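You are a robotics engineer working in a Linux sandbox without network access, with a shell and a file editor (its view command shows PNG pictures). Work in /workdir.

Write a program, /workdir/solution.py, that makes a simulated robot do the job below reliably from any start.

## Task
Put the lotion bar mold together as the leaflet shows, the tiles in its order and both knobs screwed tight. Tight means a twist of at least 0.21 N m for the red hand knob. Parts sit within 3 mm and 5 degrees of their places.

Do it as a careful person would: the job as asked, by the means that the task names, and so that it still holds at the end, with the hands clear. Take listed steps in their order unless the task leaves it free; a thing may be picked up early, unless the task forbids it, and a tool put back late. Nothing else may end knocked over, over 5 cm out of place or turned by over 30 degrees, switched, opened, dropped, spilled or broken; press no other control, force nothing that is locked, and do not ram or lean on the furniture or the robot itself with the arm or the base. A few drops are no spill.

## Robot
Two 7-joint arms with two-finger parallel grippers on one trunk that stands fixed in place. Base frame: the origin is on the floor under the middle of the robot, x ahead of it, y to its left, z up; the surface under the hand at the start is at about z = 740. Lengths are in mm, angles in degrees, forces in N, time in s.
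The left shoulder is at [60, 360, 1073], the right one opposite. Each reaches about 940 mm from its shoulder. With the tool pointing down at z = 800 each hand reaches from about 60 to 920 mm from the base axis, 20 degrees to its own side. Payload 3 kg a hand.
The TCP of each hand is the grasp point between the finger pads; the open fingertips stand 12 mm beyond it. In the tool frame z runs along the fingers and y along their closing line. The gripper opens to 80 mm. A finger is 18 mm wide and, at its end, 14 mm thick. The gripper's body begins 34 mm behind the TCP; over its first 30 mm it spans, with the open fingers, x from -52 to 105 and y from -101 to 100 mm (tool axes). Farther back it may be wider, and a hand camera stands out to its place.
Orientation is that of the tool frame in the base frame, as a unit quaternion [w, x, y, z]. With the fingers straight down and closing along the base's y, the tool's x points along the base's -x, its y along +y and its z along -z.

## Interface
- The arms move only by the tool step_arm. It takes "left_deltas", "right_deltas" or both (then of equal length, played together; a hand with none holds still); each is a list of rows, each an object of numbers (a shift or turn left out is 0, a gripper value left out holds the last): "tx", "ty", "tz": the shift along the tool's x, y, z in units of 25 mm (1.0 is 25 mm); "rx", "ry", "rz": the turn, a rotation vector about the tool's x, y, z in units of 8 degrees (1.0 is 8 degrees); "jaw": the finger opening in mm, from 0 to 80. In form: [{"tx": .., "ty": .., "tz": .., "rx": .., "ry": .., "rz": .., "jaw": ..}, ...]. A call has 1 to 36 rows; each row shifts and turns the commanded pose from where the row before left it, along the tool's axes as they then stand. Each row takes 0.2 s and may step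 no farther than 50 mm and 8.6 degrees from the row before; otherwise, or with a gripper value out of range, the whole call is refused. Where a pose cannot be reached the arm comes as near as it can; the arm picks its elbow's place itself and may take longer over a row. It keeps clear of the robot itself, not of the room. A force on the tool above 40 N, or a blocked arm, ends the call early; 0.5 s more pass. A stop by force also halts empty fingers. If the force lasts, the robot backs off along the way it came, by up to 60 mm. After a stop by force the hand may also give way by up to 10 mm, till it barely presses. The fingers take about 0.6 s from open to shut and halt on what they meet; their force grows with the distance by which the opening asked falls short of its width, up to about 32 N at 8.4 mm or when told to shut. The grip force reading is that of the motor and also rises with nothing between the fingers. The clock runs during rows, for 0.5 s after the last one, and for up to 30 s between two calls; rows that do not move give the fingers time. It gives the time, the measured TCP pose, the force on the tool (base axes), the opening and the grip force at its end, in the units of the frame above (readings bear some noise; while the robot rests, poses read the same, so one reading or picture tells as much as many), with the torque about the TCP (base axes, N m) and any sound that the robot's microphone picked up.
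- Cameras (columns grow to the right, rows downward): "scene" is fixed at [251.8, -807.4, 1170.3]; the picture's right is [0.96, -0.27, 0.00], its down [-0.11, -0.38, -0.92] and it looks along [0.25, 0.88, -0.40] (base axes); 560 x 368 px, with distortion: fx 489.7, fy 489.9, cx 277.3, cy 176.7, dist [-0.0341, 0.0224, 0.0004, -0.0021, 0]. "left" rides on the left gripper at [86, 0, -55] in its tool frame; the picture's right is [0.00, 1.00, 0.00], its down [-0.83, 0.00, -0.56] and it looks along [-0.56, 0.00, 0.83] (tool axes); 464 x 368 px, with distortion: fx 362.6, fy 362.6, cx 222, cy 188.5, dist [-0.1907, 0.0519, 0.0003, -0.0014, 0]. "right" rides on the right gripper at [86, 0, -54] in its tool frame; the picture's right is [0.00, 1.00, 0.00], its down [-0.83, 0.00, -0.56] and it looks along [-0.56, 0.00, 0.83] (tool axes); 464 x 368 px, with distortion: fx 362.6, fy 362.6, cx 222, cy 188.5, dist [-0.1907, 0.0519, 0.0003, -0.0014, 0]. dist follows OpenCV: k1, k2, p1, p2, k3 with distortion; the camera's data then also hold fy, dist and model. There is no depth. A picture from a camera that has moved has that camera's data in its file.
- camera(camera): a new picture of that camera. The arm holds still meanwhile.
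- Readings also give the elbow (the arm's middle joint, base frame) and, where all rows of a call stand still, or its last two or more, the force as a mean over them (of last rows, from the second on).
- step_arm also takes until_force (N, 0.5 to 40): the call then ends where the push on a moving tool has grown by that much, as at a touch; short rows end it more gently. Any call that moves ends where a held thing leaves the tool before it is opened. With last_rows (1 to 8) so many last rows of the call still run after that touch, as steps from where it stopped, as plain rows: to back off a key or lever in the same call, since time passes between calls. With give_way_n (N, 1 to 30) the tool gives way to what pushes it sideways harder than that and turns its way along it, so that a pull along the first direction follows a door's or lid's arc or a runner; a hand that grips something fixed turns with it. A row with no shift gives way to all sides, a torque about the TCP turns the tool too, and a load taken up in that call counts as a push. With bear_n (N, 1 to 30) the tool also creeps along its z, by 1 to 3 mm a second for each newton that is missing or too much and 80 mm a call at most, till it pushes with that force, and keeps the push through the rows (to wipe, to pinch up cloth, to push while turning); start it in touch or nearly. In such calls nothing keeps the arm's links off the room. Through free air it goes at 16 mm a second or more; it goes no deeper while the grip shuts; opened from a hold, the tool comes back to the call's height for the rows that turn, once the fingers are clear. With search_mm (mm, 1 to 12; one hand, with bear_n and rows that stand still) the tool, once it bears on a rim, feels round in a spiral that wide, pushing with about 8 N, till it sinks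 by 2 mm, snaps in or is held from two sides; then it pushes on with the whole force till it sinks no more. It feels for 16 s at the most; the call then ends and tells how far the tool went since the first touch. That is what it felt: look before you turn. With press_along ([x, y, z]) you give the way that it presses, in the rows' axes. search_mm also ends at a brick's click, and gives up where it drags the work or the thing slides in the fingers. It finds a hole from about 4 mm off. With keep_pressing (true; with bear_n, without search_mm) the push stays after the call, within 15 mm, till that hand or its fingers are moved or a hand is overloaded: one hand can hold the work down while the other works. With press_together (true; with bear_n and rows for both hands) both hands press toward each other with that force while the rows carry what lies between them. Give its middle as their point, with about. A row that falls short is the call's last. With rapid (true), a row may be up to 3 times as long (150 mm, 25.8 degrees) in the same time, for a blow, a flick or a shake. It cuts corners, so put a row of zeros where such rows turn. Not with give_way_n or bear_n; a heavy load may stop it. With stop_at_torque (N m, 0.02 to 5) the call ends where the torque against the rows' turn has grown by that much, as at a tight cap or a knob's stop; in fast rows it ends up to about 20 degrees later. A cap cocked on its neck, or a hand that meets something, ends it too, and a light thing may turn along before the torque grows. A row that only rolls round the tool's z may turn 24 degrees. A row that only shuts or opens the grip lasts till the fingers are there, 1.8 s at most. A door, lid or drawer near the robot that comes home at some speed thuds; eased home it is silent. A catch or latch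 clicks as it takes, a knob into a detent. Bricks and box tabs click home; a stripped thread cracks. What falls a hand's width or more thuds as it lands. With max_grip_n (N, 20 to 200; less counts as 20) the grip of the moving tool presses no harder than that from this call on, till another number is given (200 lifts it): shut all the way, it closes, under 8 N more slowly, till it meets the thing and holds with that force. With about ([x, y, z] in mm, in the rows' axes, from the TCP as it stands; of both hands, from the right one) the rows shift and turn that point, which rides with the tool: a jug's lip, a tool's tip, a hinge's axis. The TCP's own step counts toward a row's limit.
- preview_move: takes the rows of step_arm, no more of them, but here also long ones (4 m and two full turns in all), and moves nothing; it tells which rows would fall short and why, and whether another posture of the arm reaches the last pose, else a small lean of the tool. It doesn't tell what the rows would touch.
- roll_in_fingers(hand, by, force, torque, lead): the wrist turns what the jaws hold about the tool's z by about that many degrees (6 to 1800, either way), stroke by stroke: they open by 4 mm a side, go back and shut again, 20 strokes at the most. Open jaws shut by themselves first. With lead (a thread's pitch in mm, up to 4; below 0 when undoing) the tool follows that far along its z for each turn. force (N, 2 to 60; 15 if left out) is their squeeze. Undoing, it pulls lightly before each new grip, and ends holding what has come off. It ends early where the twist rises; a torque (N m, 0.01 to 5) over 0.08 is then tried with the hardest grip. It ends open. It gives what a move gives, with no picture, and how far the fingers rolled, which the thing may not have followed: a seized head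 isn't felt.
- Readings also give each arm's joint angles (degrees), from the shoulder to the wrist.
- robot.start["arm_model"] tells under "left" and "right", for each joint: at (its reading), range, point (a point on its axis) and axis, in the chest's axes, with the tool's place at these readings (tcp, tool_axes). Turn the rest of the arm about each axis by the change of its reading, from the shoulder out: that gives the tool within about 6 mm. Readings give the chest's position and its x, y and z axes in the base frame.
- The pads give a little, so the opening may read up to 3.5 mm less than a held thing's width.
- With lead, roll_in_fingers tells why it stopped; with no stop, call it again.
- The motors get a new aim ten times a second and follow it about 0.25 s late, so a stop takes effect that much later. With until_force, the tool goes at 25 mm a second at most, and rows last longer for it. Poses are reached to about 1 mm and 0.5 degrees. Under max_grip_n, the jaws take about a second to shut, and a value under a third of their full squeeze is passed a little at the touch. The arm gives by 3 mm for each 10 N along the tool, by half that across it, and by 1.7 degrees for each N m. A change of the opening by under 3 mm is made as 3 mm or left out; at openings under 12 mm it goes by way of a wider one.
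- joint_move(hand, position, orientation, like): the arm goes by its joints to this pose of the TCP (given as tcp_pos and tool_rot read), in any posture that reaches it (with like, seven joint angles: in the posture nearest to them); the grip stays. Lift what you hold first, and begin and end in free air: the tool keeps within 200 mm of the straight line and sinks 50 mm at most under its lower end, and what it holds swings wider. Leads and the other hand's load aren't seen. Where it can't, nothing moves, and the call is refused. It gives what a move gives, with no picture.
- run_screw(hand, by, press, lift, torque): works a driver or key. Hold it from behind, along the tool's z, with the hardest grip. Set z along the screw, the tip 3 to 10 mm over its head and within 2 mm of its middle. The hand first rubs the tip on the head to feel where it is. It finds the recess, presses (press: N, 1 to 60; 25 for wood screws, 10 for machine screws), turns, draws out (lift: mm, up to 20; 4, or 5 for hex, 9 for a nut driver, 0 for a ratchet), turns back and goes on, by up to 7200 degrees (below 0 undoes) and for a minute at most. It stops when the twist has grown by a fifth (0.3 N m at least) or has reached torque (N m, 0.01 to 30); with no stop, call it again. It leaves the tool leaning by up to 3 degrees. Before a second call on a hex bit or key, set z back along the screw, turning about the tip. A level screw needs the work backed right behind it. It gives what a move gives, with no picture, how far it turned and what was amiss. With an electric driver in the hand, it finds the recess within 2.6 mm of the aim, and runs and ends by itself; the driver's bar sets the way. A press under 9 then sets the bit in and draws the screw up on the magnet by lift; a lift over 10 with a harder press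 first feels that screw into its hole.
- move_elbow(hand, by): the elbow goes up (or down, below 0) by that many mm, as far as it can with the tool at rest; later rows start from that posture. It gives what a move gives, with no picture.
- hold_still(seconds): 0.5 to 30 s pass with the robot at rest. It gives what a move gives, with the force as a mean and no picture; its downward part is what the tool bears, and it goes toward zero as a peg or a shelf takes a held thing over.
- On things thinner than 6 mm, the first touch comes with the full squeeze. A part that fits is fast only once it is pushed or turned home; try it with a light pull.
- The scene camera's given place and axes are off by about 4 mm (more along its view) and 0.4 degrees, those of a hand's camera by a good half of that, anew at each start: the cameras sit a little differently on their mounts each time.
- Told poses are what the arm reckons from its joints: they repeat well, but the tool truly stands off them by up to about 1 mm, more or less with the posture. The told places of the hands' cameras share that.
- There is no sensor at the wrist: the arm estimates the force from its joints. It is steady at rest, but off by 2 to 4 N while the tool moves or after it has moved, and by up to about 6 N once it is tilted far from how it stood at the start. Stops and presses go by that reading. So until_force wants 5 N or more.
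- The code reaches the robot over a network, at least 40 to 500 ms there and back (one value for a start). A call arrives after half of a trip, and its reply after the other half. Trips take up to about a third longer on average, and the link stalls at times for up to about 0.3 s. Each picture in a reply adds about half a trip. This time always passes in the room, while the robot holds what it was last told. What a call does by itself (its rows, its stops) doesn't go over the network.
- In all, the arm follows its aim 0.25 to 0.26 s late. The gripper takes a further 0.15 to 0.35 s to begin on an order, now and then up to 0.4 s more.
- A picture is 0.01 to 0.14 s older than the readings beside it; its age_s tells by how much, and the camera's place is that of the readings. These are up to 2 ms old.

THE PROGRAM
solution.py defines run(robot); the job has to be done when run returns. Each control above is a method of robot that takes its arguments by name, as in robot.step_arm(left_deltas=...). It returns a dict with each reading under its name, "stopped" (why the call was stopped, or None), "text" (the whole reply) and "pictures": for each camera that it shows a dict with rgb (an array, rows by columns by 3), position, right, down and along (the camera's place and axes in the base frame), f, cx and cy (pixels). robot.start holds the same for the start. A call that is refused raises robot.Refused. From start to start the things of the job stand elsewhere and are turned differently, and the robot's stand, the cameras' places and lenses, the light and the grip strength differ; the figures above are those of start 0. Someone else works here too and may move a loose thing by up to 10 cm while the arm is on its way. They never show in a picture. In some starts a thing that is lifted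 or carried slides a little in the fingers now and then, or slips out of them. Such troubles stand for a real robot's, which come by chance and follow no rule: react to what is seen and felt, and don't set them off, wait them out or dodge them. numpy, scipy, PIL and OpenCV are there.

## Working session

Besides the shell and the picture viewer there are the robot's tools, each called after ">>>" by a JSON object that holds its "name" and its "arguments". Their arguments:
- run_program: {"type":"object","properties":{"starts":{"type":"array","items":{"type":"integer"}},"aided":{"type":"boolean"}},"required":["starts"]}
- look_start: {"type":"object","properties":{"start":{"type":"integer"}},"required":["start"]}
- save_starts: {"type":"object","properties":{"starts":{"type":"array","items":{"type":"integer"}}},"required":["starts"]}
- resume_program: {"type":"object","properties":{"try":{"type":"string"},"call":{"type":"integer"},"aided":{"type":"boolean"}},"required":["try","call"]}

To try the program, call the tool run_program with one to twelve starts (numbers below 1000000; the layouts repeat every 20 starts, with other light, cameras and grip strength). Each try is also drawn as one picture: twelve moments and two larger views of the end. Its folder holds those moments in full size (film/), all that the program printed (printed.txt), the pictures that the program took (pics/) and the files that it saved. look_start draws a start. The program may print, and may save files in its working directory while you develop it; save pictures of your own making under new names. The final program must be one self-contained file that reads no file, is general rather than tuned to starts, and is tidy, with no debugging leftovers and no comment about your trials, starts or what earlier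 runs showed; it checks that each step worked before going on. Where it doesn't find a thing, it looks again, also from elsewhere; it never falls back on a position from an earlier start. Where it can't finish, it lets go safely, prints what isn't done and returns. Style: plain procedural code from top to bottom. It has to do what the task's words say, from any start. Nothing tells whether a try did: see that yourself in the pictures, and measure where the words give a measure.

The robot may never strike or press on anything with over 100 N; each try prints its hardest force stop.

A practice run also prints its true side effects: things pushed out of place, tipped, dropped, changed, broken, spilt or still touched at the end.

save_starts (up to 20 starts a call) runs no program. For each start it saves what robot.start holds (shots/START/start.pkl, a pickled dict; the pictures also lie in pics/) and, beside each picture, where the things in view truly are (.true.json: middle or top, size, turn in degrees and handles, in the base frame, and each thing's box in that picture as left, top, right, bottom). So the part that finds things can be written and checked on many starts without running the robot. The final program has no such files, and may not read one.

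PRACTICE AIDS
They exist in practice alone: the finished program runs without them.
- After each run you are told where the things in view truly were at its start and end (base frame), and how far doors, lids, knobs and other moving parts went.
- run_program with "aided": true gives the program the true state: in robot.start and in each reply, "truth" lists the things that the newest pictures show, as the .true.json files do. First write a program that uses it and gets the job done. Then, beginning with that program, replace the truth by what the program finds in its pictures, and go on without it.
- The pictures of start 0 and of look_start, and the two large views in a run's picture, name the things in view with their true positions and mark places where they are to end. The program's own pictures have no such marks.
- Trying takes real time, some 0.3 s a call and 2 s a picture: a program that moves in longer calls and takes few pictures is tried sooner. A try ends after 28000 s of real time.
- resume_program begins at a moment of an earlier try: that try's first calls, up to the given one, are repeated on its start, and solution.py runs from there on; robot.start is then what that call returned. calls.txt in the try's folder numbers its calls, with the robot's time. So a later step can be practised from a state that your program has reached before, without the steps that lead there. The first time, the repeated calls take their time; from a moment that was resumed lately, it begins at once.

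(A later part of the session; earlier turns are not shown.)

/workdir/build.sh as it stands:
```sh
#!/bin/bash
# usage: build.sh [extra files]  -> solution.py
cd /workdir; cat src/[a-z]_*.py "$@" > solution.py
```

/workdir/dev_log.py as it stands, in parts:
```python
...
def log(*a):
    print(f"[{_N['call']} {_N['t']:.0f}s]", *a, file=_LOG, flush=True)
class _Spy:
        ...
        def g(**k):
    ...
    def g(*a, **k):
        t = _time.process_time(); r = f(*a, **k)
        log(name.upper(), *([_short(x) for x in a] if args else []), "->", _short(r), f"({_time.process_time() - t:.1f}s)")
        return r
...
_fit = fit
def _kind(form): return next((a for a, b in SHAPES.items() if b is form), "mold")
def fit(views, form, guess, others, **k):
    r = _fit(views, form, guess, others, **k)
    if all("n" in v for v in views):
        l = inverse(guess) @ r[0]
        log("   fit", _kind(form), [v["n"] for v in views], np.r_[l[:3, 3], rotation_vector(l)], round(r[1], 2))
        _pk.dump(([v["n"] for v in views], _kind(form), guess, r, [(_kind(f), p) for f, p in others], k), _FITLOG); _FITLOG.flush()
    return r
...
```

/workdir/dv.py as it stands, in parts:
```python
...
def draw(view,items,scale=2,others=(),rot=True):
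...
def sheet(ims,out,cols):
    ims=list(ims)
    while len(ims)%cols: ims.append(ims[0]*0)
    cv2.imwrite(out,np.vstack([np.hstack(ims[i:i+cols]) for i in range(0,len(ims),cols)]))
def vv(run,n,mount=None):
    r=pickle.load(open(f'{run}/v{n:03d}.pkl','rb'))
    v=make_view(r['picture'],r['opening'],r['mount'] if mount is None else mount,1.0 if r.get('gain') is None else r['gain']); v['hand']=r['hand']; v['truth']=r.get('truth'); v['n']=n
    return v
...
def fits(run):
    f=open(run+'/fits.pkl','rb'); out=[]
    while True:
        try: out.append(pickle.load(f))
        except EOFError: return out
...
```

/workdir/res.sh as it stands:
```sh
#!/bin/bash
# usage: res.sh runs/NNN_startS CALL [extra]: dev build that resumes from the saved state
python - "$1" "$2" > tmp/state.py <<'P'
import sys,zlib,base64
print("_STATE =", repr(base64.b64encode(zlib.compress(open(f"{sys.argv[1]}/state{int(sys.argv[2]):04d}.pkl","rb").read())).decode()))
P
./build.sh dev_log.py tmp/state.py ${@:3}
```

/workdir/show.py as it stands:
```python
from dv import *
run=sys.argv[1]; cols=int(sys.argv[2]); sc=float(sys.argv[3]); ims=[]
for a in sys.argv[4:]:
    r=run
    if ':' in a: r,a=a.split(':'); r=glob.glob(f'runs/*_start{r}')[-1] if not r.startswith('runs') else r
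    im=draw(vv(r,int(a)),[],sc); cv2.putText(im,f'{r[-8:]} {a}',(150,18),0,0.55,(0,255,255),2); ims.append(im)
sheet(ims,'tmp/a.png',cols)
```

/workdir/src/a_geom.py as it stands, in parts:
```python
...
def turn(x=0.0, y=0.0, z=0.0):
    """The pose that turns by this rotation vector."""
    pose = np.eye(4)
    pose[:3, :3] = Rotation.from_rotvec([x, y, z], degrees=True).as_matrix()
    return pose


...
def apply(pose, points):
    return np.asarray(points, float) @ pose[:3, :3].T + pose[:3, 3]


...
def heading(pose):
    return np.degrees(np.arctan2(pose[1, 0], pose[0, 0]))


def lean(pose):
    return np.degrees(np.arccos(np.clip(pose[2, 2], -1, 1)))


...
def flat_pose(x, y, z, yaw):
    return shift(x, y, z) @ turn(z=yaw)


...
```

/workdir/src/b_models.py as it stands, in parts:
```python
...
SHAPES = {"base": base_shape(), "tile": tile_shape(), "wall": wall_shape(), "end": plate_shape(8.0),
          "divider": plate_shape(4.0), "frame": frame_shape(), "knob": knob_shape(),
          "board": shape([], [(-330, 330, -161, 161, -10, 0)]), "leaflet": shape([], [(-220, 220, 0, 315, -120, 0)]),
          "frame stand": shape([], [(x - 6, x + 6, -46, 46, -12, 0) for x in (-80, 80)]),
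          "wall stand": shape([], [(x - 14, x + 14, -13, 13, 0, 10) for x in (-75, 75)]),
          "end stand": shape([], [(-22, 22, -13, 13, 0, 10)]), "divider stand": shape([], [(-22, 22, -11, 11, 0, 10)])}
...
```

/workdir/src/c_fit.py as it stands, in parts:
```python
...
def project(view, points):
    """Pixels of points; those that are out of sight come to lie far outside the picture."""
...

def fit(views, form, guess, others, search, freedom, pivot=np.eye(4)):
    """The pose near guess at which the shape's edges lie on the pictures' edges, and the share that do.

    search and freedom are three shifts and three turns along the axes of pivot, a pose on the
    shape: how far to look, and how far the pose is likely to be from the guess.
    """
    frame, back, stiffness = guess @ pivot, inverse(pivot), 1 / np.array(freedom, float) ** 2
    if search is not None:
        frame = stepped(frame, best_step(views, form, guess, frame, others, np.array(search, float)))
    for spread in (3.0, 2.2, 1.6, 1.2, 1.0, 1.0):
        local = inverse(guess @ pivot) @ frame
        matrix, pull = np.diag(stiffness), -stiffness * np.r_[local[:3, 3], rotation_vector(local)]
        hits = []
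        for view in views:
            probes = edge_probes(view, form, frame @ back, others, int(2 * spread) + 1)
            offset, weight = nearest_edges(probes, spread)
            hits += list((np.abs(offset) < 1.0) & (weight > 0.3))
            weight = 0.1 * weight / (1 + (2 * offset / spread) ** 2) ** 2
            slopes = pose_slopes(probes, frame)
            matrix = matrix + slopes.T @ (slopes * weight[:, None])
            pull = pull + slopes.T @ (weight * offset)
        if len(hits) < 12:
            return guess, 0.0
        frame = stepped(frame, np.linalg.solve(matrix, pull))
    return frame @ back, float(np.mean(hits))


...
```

>>> {"name": "resume_program", "arguments": {"try": "012_start5", "call": 236}}

```text
start 5: the program crashed; ended at 441 s after 8 calls; force stops 0; side effects: mold frame is still touched; picture: runs/013_start5/film.png
truly, at the start (base frame, mm): mold base middle [510.0, 61.0, 790.0], turned -88.0 degrees; honeycomb tile middle [480.0, 282.0, 756.0], turned -11.0 degrees; flower tile middle [615.0, 468.0, 746.0], turned 99.0 degrees; leaf tile middle [635.0, 262.0, 756.0], turned 180.0 degrees; star tile middle [483.0, 452.0, 746.0], turned -139.0 degrees; stripe tile middle [380.0, 346.0, 756.0], turned 70.0 degrees; long mold wall middle [372.0, 58.0, 772.0], turned -88.0 degrees; long mold wall middle [418.0, 59.0, 772.0], turned -88.0 degrees; mold end middle [627.0, -180.0, 769.0], turned 2.0 degrees; mold divider middle [584.0, -182.0, 769.0], turned 2.0 degrees; mold divider middle [541.0, -183.0, 769.0], turned 2.0 degrees; mold divider middle [498.0, -184.0, 769.0], turned 2.0 degrees; mold divider middle [455.0, -185.0, 769.0], turned 2.0 degrees; mold end middle [412.0, -186.0, 769.0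], turned 2.0 degrees; clamp frame middle [624.0, 65.0, 766.0], turned -88.0 degrees; red hand knob middle [414.0, 210.0, 760.0], turned -88.0 degrees
truly, at the end (base frame, mm): mold base middle [510.0, 62.0, 790.0], turned -88.0 degrees; honeycomb tile middle [508.0, 142.0, 776.0], turned -88.0 degrees; flower tile middle [509.0, 102.0, 776.0], turned 92.0 degrees; leaf tile middle [510.0, 62.0, 776.0], turned 92.0 degrees; star tile middle [511.0, 22.0, 776.0], turned 91.0 degrees; stripe tile middle [512.0, -18.0, 776.0], turned 91.0 degrees; long mold wall middle [478.0, 61.0, 786.0], turned -88.0 degrees; long mold wall middle [542.0, 63.0, 786.0], turned -88.0 degrees; mold end middle [507.0, 164.0, 789.0], turned 92.0 degrees; mold divider middle [511.0, 41.0, 789.0], turned 92.0 degrees; mold divider middle [509.0, 81.0, 789.0], turned -88.0 degrees; mold divider middle [512.0, 2.0, 789.0], turned -89.0 degrees; mold divider middle [508.0, 122.0, 789.0], turned 92.0 degrees; mold end middle [513.0, -40.0, 789.0], turned -88.0 degrees; clamp frame middle [624.0, 65.0, 791.0], turned -88.0 degrees; red hand knob middle [414.0, 210.0, 760.0], turned -88.0 degrees
Traceback (most recent call last):
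  File "solution.py", line 1274, in run
    if not mount(job, kind, colour, seat):
           ~~~~~^^^^^^^^^^^^^^^^^^^^^^^^^
  File "solution.py", line 1360, in mount
    return _mount(job, kind, colour, *a)
  File "solution.py", line 1241, in mount
    outcome = pick(job, plan) if plan else "lost"
              ~~~~^^^^^^^^^^^
  File "solution.py", line 1321, in g
    t = _time.process_time(); r = f(*a, **k)
                                  ~^^^^^^^^^
  File "solution.py", line 1127, in pick
    if part["kind"] == "frame": measure_load(job, arm, look(arm)); move(arm, shift(z=25) @ arm["aim"], pace=8); measure_load(job, arm, look(arm))
                                ~~~~~~~~~~~~^^^^^^^^^^^^^^^^^^^^^
  File "solution.py", line 1058, in measure_load
    pose, share = fit([view], SHAPES[part["kind"]], view["tool"] @ arm["held"], others, search, freedom, pads)
                  ~~~^^^^^^^^^^^^^^^^^^^^^^^^^^^^^^^^^^^^^^^^^^^^^^^^^^^^^^^^^^^^^^^^^^^^^^^^^^^^^^^^^^^^^^^^^
TypeError: fit() takes 4 positional arguments but 7 were given
```

```bash
cd /workdir; python - <<'E'
p='dev_log.py'; s=open(p).read()
s=s.replace('''def fit(views, form, guess, others, **k):
    r = _fit(views, form, guess, others, **k)''','''def fit(views, form, guess, others, search, freedom, pivot=np.eye(4)):
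    k = dict(search=search, freedom=freedom, pivot=pivot)
    r = _fit(views, form, guess, others, **k)''')
open(p,'w').write(s)
E
cat > rl.sh <<'E'
#!/bin/bash
# usage: rl.sh RUNDIR FROMPATTERN [max lines]: compact log
sed -n "/$2/,\$p" $1/log.txt | grep -v "fit [a-z]* \[[0-9]*, " | sed -E 's/elb \[[^]]*\] q7 [-0-9.]*//; s/ +/ /g' | cut -c1-${4:-260} | head -${3:-70}
E
chmod +x rl.sh; ./res.sh runs/012_start5 236
```

```text
(no output)
```

>>> {"name": "resume_program", "arguments": {"try": "012_start5", "call": 236}}

```text
start 5: the program ran to its end; ended at 705 s after 54 calls; force stops 0; side effects: none; picture: runs/014_start5/film.png
truly, at the start (base frame, mm): mold base middle [510.0, 61.0, 790.0], turned -88.0 degrees; honeycomb tile middle [480.0, 282.0, 756.0], turned -11.0 degrees; flower tile middle [615.0, 468.0, 746.0], turned 99.0 degrees; leaf tile middle [635.0, 262.0, 756.0], turned 180.0 degrees; star tile middle [483.0, 452.0, 746.0], turned -139.0 degrees; stripe tile middle [380.0, 346.0, 756.0], turned 70.0 degrees; long mold wall middle [372.0, 58.0, 772.0], turned -88.0 degrees; long mold wall middle [418.0, 59.0, 772.0], turned -88.0 degrees; mold end middle [627.0, -180.0, 769.0], turned 2.0 degrees; mold divider middle [584.0, -182.0, 769.0], turned 2.0 degrees; mold divider middle [541.0, -183.0, 769.0], turned 2.0 degrees; mold divider middle [498.0, -184.0, 769.0], turned 2.0 degrees; mold divider middle [455.0, -185.0, 769.0], turned 2.0 degrees; mold end middle [412.0, -186.0, 769.0], turned 2.0 degrees; clamp frame middle [624.0, 65.0, 766.0], turned -88.0 degrees; red hand knob middle [414.0, 210.0, 760.0], turned -88.0 degrees
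truly, at the end (base frame, mm): mold base middle [508.0, 61.0, 790.0], turned -89.0 degrees; honeycomb tile middle [507.0, 141.0, 776.0], turned -89.0 degrees; flower tile middle [508.0, 101.0, 776.0], turned 91.0 degrees; leaf tile middle [509.0, 61.0, 776.0], turned 91.0 degrees; star tile middle [509.0, 21.0, 776.0], turned 90.0 degrees; stripe tile middle [510.0, -19.0, 776.0], turned 91.0 degrees; long mold wall middle [476.0, 61.0, 786.0], turned -89.0 degrees; long mold wall middle [540.0, 61.0, 786.0], turned -89.0 degrees; mold end middle [507.0, 163.0, 789.0], turned 91.0 degrees; mold divider middle [508.0, 41.0, 789.0], turned 91.0 degrees; mold divider middle [508.0, 81.0, 789.0], turned -89.0 degrees; mold divider middle [509.0, 1.0, 789.0], turned -89.0 degrees; mold divider middle [507.0, 121.0, 789.0], turned 91.0 degrees; mold end middle [509.0, -41.0, 789.0], turned -89.0 degrees; clamp frame middle [508.0, 58.0, 833.0], turned -89.0 degrees; red hand knob middle [414.0, 210.0, 760.0], turned -88.0 degrees
Not done: knob not seated
```

```bash
cd /workdir; ./rl.sh runs/014_start5 "MOUNT frame" 110 420
```

```text
[236 0s] MOUNT frame dark
[236 0s] CHOOSE -> PLAN dark frame <[624.2 64. 762.1] h91.9 l0.1> right cost 4.2 grip <[-36. 33. 15.2] h180.0 l180.0> w12 tilt None seat <[ 0. 0. 58.] h180.0 l0.0> (0.1s)
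[237 432s] move r [592.5 26.9 847.4] miss [ 0.06 -0.07 -0.4 -0.02 0.31 -0.11] F [-1.4 -0.6 1.5] w 80.0 {'jaw': 80.0} 
[238 432s] look 0
[238 432s] fit frame [0] [ 1.46 -0.26 0.47 -0.02 -0. -0.52] 0.86
[239 434s] move r [592.4 28.7 799.9] miss [-0.55 -0.73 0.14 -0.02 0. 0.08] F [-0.2 -0.1 0.2] w 23.5 {'jaw': 23.0, 'rest': 3} 
[240 434s] look 1
[241 436s] move r [592.2 27.9 778.2] miss [-0.71 -0.17 -0.02 -0.02 0.01 0.11] F [-0.7 -1.6 0.8] w 23.5 {'pace': 5, 'until_force': 10} 
[242 438s] move r [591.9 27.9 778.2] miss [-0.35 -0.08 0.09 -0.01 0. 0.06] F [-0.8 -1.5 1.3] w 11.3 {'jaw': 0, 'rest': 4} 
[243 440s] move r [591.7 27.8 803.3] miss [-0.08 -0.04 -0.05 -0.01 0. 0.03] F [-2. -1.5 1.5] w 11.3 {'pace': 8} 
[244 440s] look 2
[244 440s] fit frame [2] [-0.01 0.01 0.04 -0. -0. -0. ] 0.51
[244 440s] fit frame [2] [ 0.95 0.06 1.36 -0. -2.04 -0.01] 0.72
[245 442s] move r [591.7 27.8 828.2] miss [ 0.46 0.38 -0.13 -0. 0. 0.01] F [-1.6 -1.6 -0.1] w 11.3 {'pace': 8} 
[246 442s] look 3
[246 442s] fit frame [3] [ 0.1 0.03 0.07 -0. -0. -0.01] 0.71
[246 442s] fit frame [3] [-0.12 0.06 0.37 -0. 0.22 -0.02] 0.71
[246 442s] PICK -> held (0.5s)
[247 445s] move r [478.6 24.5 858. ] miss [ 0.42 0.78 -0.55 -0.35 0.16 -0.29] F [-1.2 -0.8 -0.1] w 11.3 {} 
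[248 445s] look 4
[248 445s] fit frame [4] [ 0.04 -0.01 0.04 -0. -0. 0.01] 0.7
[248 445s] fit frame [4] [-0.35 0.02 0.25 -0. 0.52 -0.01] 0.66
[248 445s] fit mold [4] [-0.14 -0.25 -0.48 -0.02 0.03 0.13] 0.69
[248 445s] fit mold [4] [ 0.05 -0.28 -0.66 -0.02 0.05 0.1 ] 0.72
[248 445s] LINE_UP right <[ 0. 0. 58.] h180.0 l0.0> 12 -> <[478.4 24.3 824.3] h-88.5 l178.1> (0.5s)
[249 447s] move r [478.4 24.3 848.3] miss [ 0.52 0.79 -0.13 -0.32 0.06 -0.22] F [-0.6 0.3 0. ] w 11.3 {'pace': 5} 
[250 450s] move r [478.4 24.3 822.3] miss [ 0.92 0.59 2.07 0.49 -0.09 -0.05] F [-1.5 -2.9 1.4] w 11.3 {'pace': 3, 'until_force': 8, 'rest': 0} NOT
[250 450s] PUSH_HOME right <[478.4 24.3 824.3] h-88.5 l178.1> 21 -> 0.07 (0.0s)
[251 452s] move r [479.3 24.9 824.4] miss [-0.1 0.2 -0.1 -0.57 -0.09 -0. ] F [-1.1 -3. 1. ] w 18.2 {'jaw': 18.0, 'rest': 4} 
[252 453s] move r [479.3 25. 859.3] miss [-0.15 -0.6 0.15 -0.28 -0.04 -0. ] F [-0.9 -1.5 0.6] w 18.2 {'pace': 12} 
[253 453s] look 5
[253 453s] fit mold [5] [-0.21 0.16 -0.21 -0.01 0.04 0.05] 0.73
[253 453s] fit mold [5] [-0.21 0.15 -0.25 -0. 0.04 0.07] 0.73
[253 453s] fit frame [5] [ 0.48 -0.91 -0.57 0.45 0.17 -0.21] 0.97
[253 453s] fit frame [5] [ 0.56 -0.91 -0.58 0.41 0.13 -0.19] 0.97
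[253 453s] SITS right dark frame <[511.4 62.7 809.3] h91.4 l0.3> <[ 0. 0. 58.] h180.0 l0.0> -> True (0.5s)
[253 453s] INSERT -> True (1.0s)
[253 453s] MOUNT knob red
[254 457s] move r [ 400. -380. 1060.] miss [ 0.04 0.17 -0.5 0.23 -0.23 0. ] F [-1.1 -2.4 0.9] w 18.2 {'rest': 0} 
[255 461s] move l [382.8 290.2 869.7] miss [ 0.06 0.6 -0.34 0. -0. 0.1 ] F [-0.2 1.5 0.3] w 80.0 {'jaw': 80.0} 
[256 461s] look 6
[257 465s] move l [350.3 285.9 869.7] miss [ 0.22 0.17 -0.74 0.06 -0.15 0.08] F [ 0.2 0.2 -0.3] w 80.0 {'jaw': 80.0} 
[258 465s] look 7
[258 465s] INSPECT red knob <[369.7 267.9 750. ] h1.5 l0.0> -> True (1.0s)
[259 469s] move l [432.9 228.1 870. ] miss [-0.05 0.43 -0.56 -0.04 0.11 -0.23] F [ 0.2 1.1 -0.9] w 80.0 {'jaw': 80.0} 
[260 469s] look 8
[261 472s] move l [400.4 232.4 870. ] miss [ 0.11 -0.55 -1.26 0.26 -0.02 0.1 ] F [ 1.3 1.4 -1.3] w 80.0 {'jaw': 80.0} 
[262 472s] look 9
[262 472s] INSPECT red knob <[414.1 210.4 750.4] h1.9 l0.0> -> True (0.9s)
[262 472s] CHOOSE -> PLAN red knob <[369.7 267.9 750. ] h1.5 l0.0> left cost 1.5 grip <[-0. 0. 15.8] h120.0 l180.0> w28.5 tilt None seat <[133. 0. 66.] h60.0 l0.0> (0.5s)
[263 475s] move l [369.7 267.9 835.8] miss [-0.57 0.04 -0.15 0.1 -0.06 -0.02] F [ 1.6 -0.1 -0.8] w 80.0 {'jaw': 80.0} 
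[264 475s] look 10
[264 475s] fit knob [10] [-0.42 0.17 -0. -0. -0. 0.03] 0.75
[265 477s] move l [369.3 268. 787.7] miss [-0.15 0.08 -0.45 0.1 -0.06 -0.06] F [ 1.8 -0.8 -0.7] w 40.0 {'jaw': 39.5, 'rest': 3} 
[266 477s] look 11
[267 480s] move l [369.8 267.8 765.9] miss [-0.1 0.09 -0.21 0.1 -0.06 -0.04] F [ 0.6 0.3 -0.1] w 40.0 {'pace': 5, 'until_force': 10} 
[268 482s] move l [369.8 267.9 765.8] miss [-0.05 -0.06 -0. 0.05 -0.03 -0.02] F [ 0.5 0.1 -0.1] w 31.3 {'jaw': 0, 'rest': 4} 
[269 483s] move l [369.8 267.9 790.8] miss [-0.03 -0.13 -0.5 0.02 -0.01 -0.01] F [ 0.4 -0.4 -2.2] w 31.5 {'pace': 8} 
[269 483s] PICK -> held (0.2s)
[270 487s] move l [514.1 -70.7 858.3] miss [0.82 0.63 0.08 0.04 0.23 0.04] F [ 0.5 0. -1.2] w 31.3 {} 
[271 487s] look 12
[271 487s] fit knob [12] [-0.09 0.15 -0.19 -0.02 -0.01 0. ] 0.51
[271 487s] fit knob [12] [ 0.08 -0.15 -0.29 -1.01 -0.58 0. ] 0.65
[271 487s] fit mold [12] [ 0.19 0.05 -0.09 -0. 0.01 0.02] 0.43
[271 487s] fit mold [12] [ 0.3 0.38 -1.1 -0. 0.08 0.05] 0.47
[271 487s] LINE_UP left <[133. 0. 66.] h60.0 l0.0> 28.50 -> <[514.6 -71.3 832.2] h91.6 l179.7> (0.5s)
[272 490s] move l [514.6 -71.3 848.2] miss [ 0.7 0.11 0.29 -0.07 0.22 -0.01] F [-0.3 -0.4 -0.1] w 31.3 {'pace': 5} 
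[273 492s] move l [514.6 -71.3 830.2] miss [-0. -0.19 9.09 -0.15 0.14 -0.01] F [ 0.9 -0.7 0.9] w 31.3 {'pace': 3, 'until_force': 8, 'rest': 0} NOT
[274 493s] move l [514.6 -71.5 830.2] miss [0. 0. 9.09 0. 0. 0. ] F [ 0.2 -0.5 1.8] w 31.3 {'pace': 2, 'until_force': 10, 'rest': 0} NOT
[275 494s] move l [514.6 -71.5 830.2] miss [0. 0. 9.09 0. 0. 0. ] F [ 0.1 -0.3 1.9] w 31.3 {'pace': 2, 'until_force': 10, 'rest': 0} NOT
[275 494s] PUSH_HOME left <[514.6 -71.3 832.2] h91.6 l179.7> 13 -> 7.09 (0.0s)
[276 494s] look 13
[277 560s] REPLY roll_in_fingers {'hand': 'left', 'by': 1800, 'lead': 1.25, 'torque': 0.33} | fingers rolled: 1080.0 / strokes: 7
[278 560s] look 14
[279 624s] REPLY roll_in_fingers {'hand': 'left', 'by': 1800, 'lead': 1.25, 'torque': 0.33} | fingers rolled: 900.0 / strokes: 6
[280 624s] look 15
[281 693s] REPLY roll_in_fingers {'hand': 'left', 'by': 1800, 'lead': 1.25, 'torque': 0.33} the twist at the wrist rose to the torque asked for | fingers rolled: 569.0 / strokes: 7
[282 693s] look 16
[282 693s] SCREW left <[514.6 -71.3 832.2] h91.6 l179.7> -> None (0.3s)
[283 695s] move l [510.6 -72.2 831.6] miss [-0.1 0. 0. 0. 0. 0. ] F [ 2.1 0.3 -1.9] w 34.3 {'jaw': 34.5, 'rest': 4} 
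[284 696s] move l [510.6 -72.2 866.6] miss [-0.35 0.2 0.4 0. 0. 0. ] F [-1. -0.5 -1.6] w 34.3 {'pace': 12} 
[285 696s] look 17
[285 696s] fit mold [17] [ 0.16 0.03 -0. 0. 0. -0. ] 0.18
[285 696s] fit mold [17] [ 0.56 -3.03 -0.36 0.01 0.03 -0.51] 0.55
[285 696s] fit knob [17] [-0.17 -0. -0.51 -0.01 -0.04 0. ] 0.3
[285 696s] fit knob [17] [-0.04 0.3 -0.55 -0.03 -0.04 -0.03] 0.3
[285 696s] SITS left red knob <[510.3 -71.7 816.8] h-28.9 l0.2> <[133. 0. 66.] h60.0 l0.0> -> False (0.4s)
[286 699s] move l [510.4 -72.1 950. ] miss [0.02 0.1 0. 0. 0. 0. ] F [ 0.6 -0.8 -2. ] w 34.3 {} 
[287 699s] look 18
[288 702s] move l [ 560. 100. 1080.] miss [ 0.54 0.32 -0.7 -0.13 -0.08 -0.09] F [ 0.2 1.1 -0.7] w 34.3 {} 
[289 702s] look 19
[290 705s] move l [ 400. 380. 1060.] miss [-0.26 -0.08 -0.7 -0.11 -0.11 -0.34] F [ 0.9 -0.3 -0.5] w 34.3 {'rest': 0} 
```

```bash
cd /workdir; python show.py runs/014_start5 4 1 2 4 5 12 13 16 17 19
```

```text
(no output)
```

View /workdir/tmp/a.png

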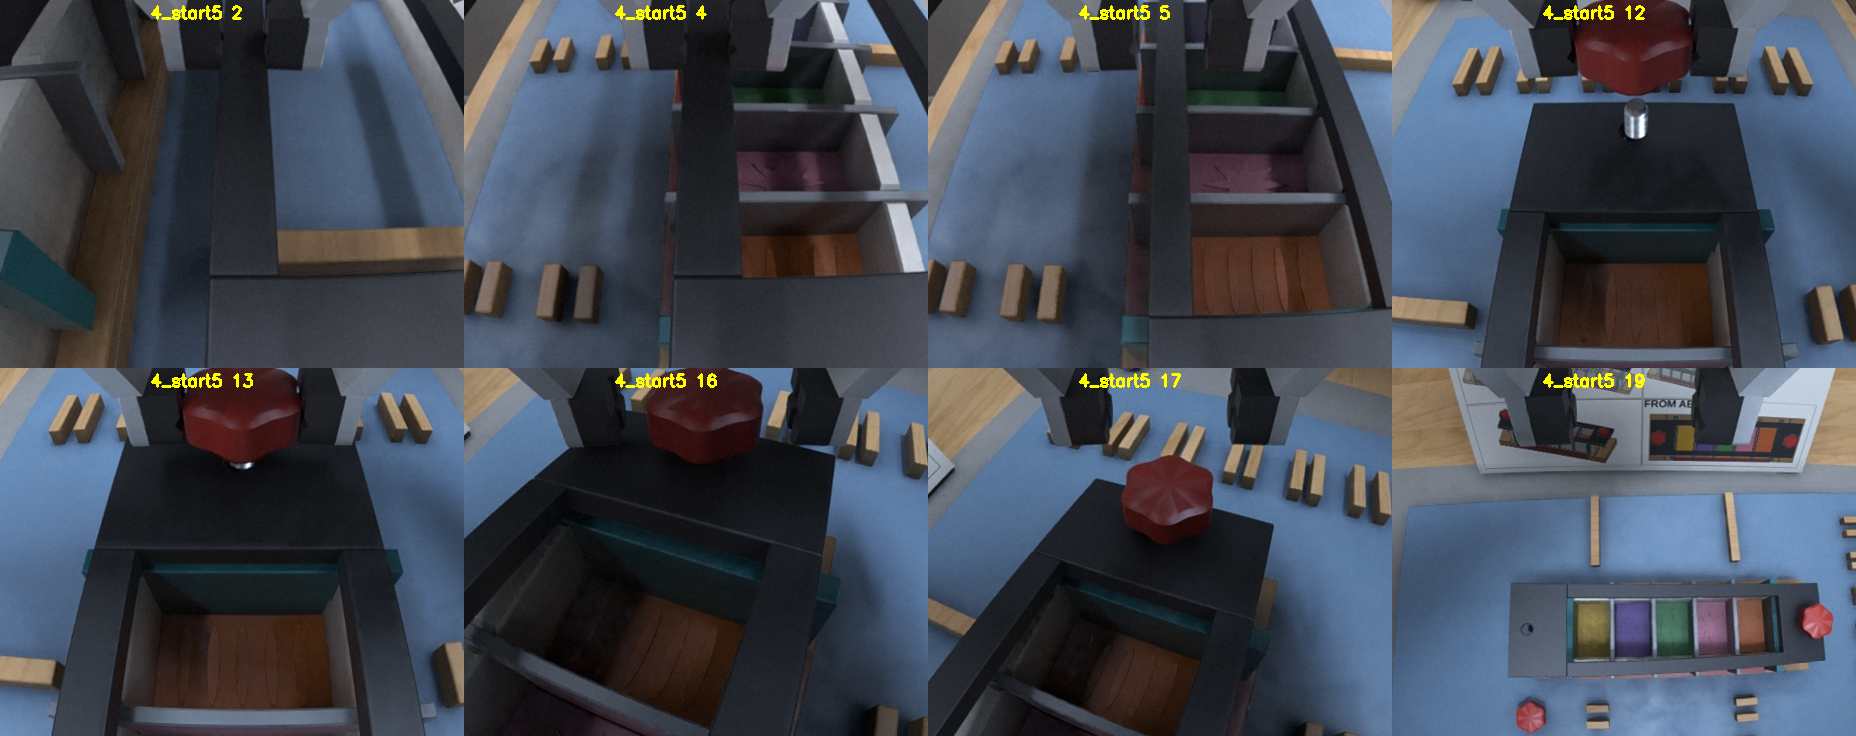

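```bash
cd /workdir
cat > t_z.py <<'E'
from dv import *
run='runs/014_start5'; F=fits(run); ims=[]
def crop(v,kind,p,r=60,sc=3):
    im=draw(v,[(SHAPES[kind],p)],sc,rot=False); c=project(v,apply(p,[[0,0,10.]]))[0]*sc
    return cv2.rotate(cv2.getRectSubPix(im,(2*r*sc,2*r*sc),tuple(map(float,c))),cv2.ROTATE_180)
for n in (6,7,10,11,12):
    c=[f for f in F if n in f[0] and f[1]=='knob']; b=max(c,key=lambda f:f[3][1]); v=vv(run,n); v['rgb']=255*(v['rgb']/255)**0.7
    print(n,b[3][1],heading(b[3][0])); ims.append(crop(v,'knob',b[3][0]))
sheet(ims,'tmp/a.png',5)
for n in (13,14,15,16):
    v=vv(run,n); g=flat_pose(*apply(v['tool'],(0,0,16)),0)
    p,s=max((fit([v],SHAPES['knob'],g@turn(z=a),(),(5,5,3,0,0,0),(4,4,3,.2,.2,10)) for a in range(0,60,10)),key=lambda r:r[1])
    print(n,'tool',v['tool'][:3,3],heading(v['tool']),lean(v['tool']),'knob',p[:3,3],round(s,2),v['opening'])
E
python t_z.py
```

```text
6 0.78 1.4588405931714221
7 0.78 1.4588405931714221
10 0.75 1.4936768637784397
11 0.5398230088495575 1.4770599740358696
12 0.6545454545454545 -28.256355771987057
13 tool [514.68 -71.68 839.52] 91.73226481003111 179.81545466182234 knob [514.68 -71.26 823.84] 0.7 31.3
14 tool [513.22 -71.69 835.07] -88.5040380434306 179.5346452145367 knob [513.19 -71.45 819.74] 0.71 48.5
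15 tool [511.9  -71.33 832.08] -89.16294201050421 179.04392607617956 knob [511.38 -71.73 816.48] 0.75 48.3
16 tool [510.64 -72.26 831.69] 110.52439789216058 179.15239091238485 knob [510.58 -71.79 815.32] 0.8 48.3
```

View /workdir/tmp/a.png

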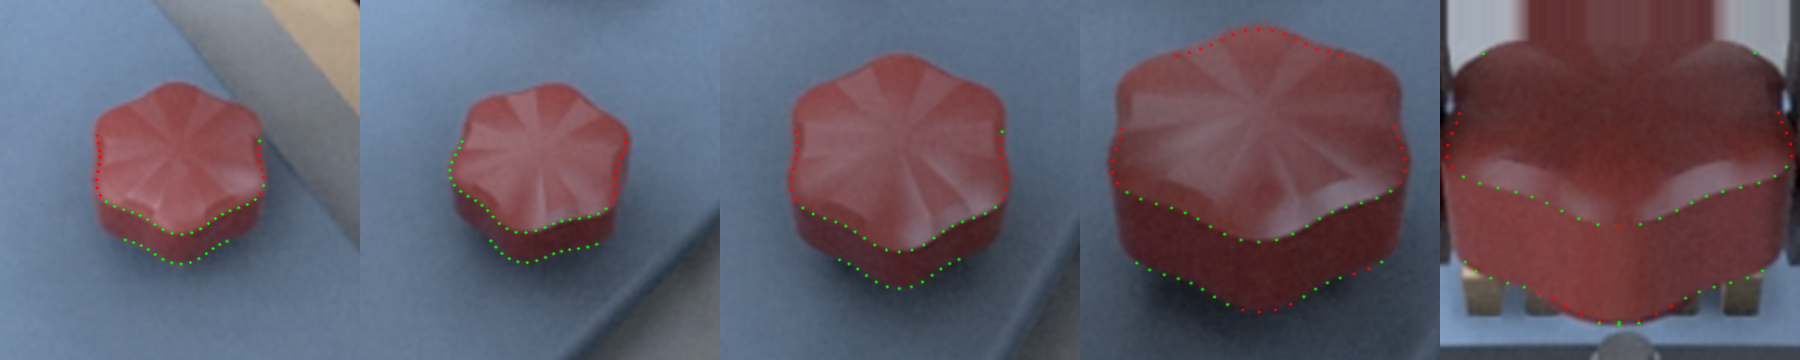

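```bash
cd /workdir && cat build.sh res.sh rl.sh && wc -l src/*.py && ls runs
```

```text
#!/bin/bash
# usage: build.sh [extra files]  -> solution.py
cd /workdir; cat src/[a-z]_*.py "$@" > solution.py
#!/bin/bash
# usage: res.sh runs/NNN_startS CALL [extra]: dev build that resumes from the saved state
python - "$1" "$2" > tmp/state.py <<'P'
import sys,zlib,base64
print("_STATE =", repr(base64.b64encode(zlib.compress(open(f"{sys.argv[1]}/state{int(sys.argv[2]):04d}.pkl","rb").read())).decode()))
P
./build.sh dev_log.py tmp/state.py ${@:3}
#!/bin/bash
# usage: rl.sh RUNDIR FROMPATTERN [max lines]: compact log
sed -n "/$2/,\$p" $1/log.txt | grep -v "fit [a-z]* \[[0-9]*, " | sed -E 's/elb \[[^]]*\] q7 [-0-9.]*//; s/ +/ /g' | cut -c1-${4:-260} | head -${3:-70}
   75 src/a_geom.py
  170 src/b_models.py
  182 src/c_fit.py
  140 src/d_find.py
   71 src/e_arm.py
  104 src/f_room.py
  119 src/g_grip.py
  219 src/h_measure.py
  203 src/i_job.py
 1283 total
002_start1
003_start0
004_start0
005_start0
006_start0
006_start1
006_start3
006_start6
007_start1
007_start3
008_start20
008_start21
008_start22
008_start23
008_start24
008_start25
008_start26
008_start27
008_start28
008_start29
009_start30
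009_start31
009_start32
009_start33
009_start34
009_start35
009_start36
009_start37
009_start38
009_start39
010_start0
010_start2
011_start0
011_start2
011_start4
011_start5
012_start10
012_start5
013_start5
014_start5
```

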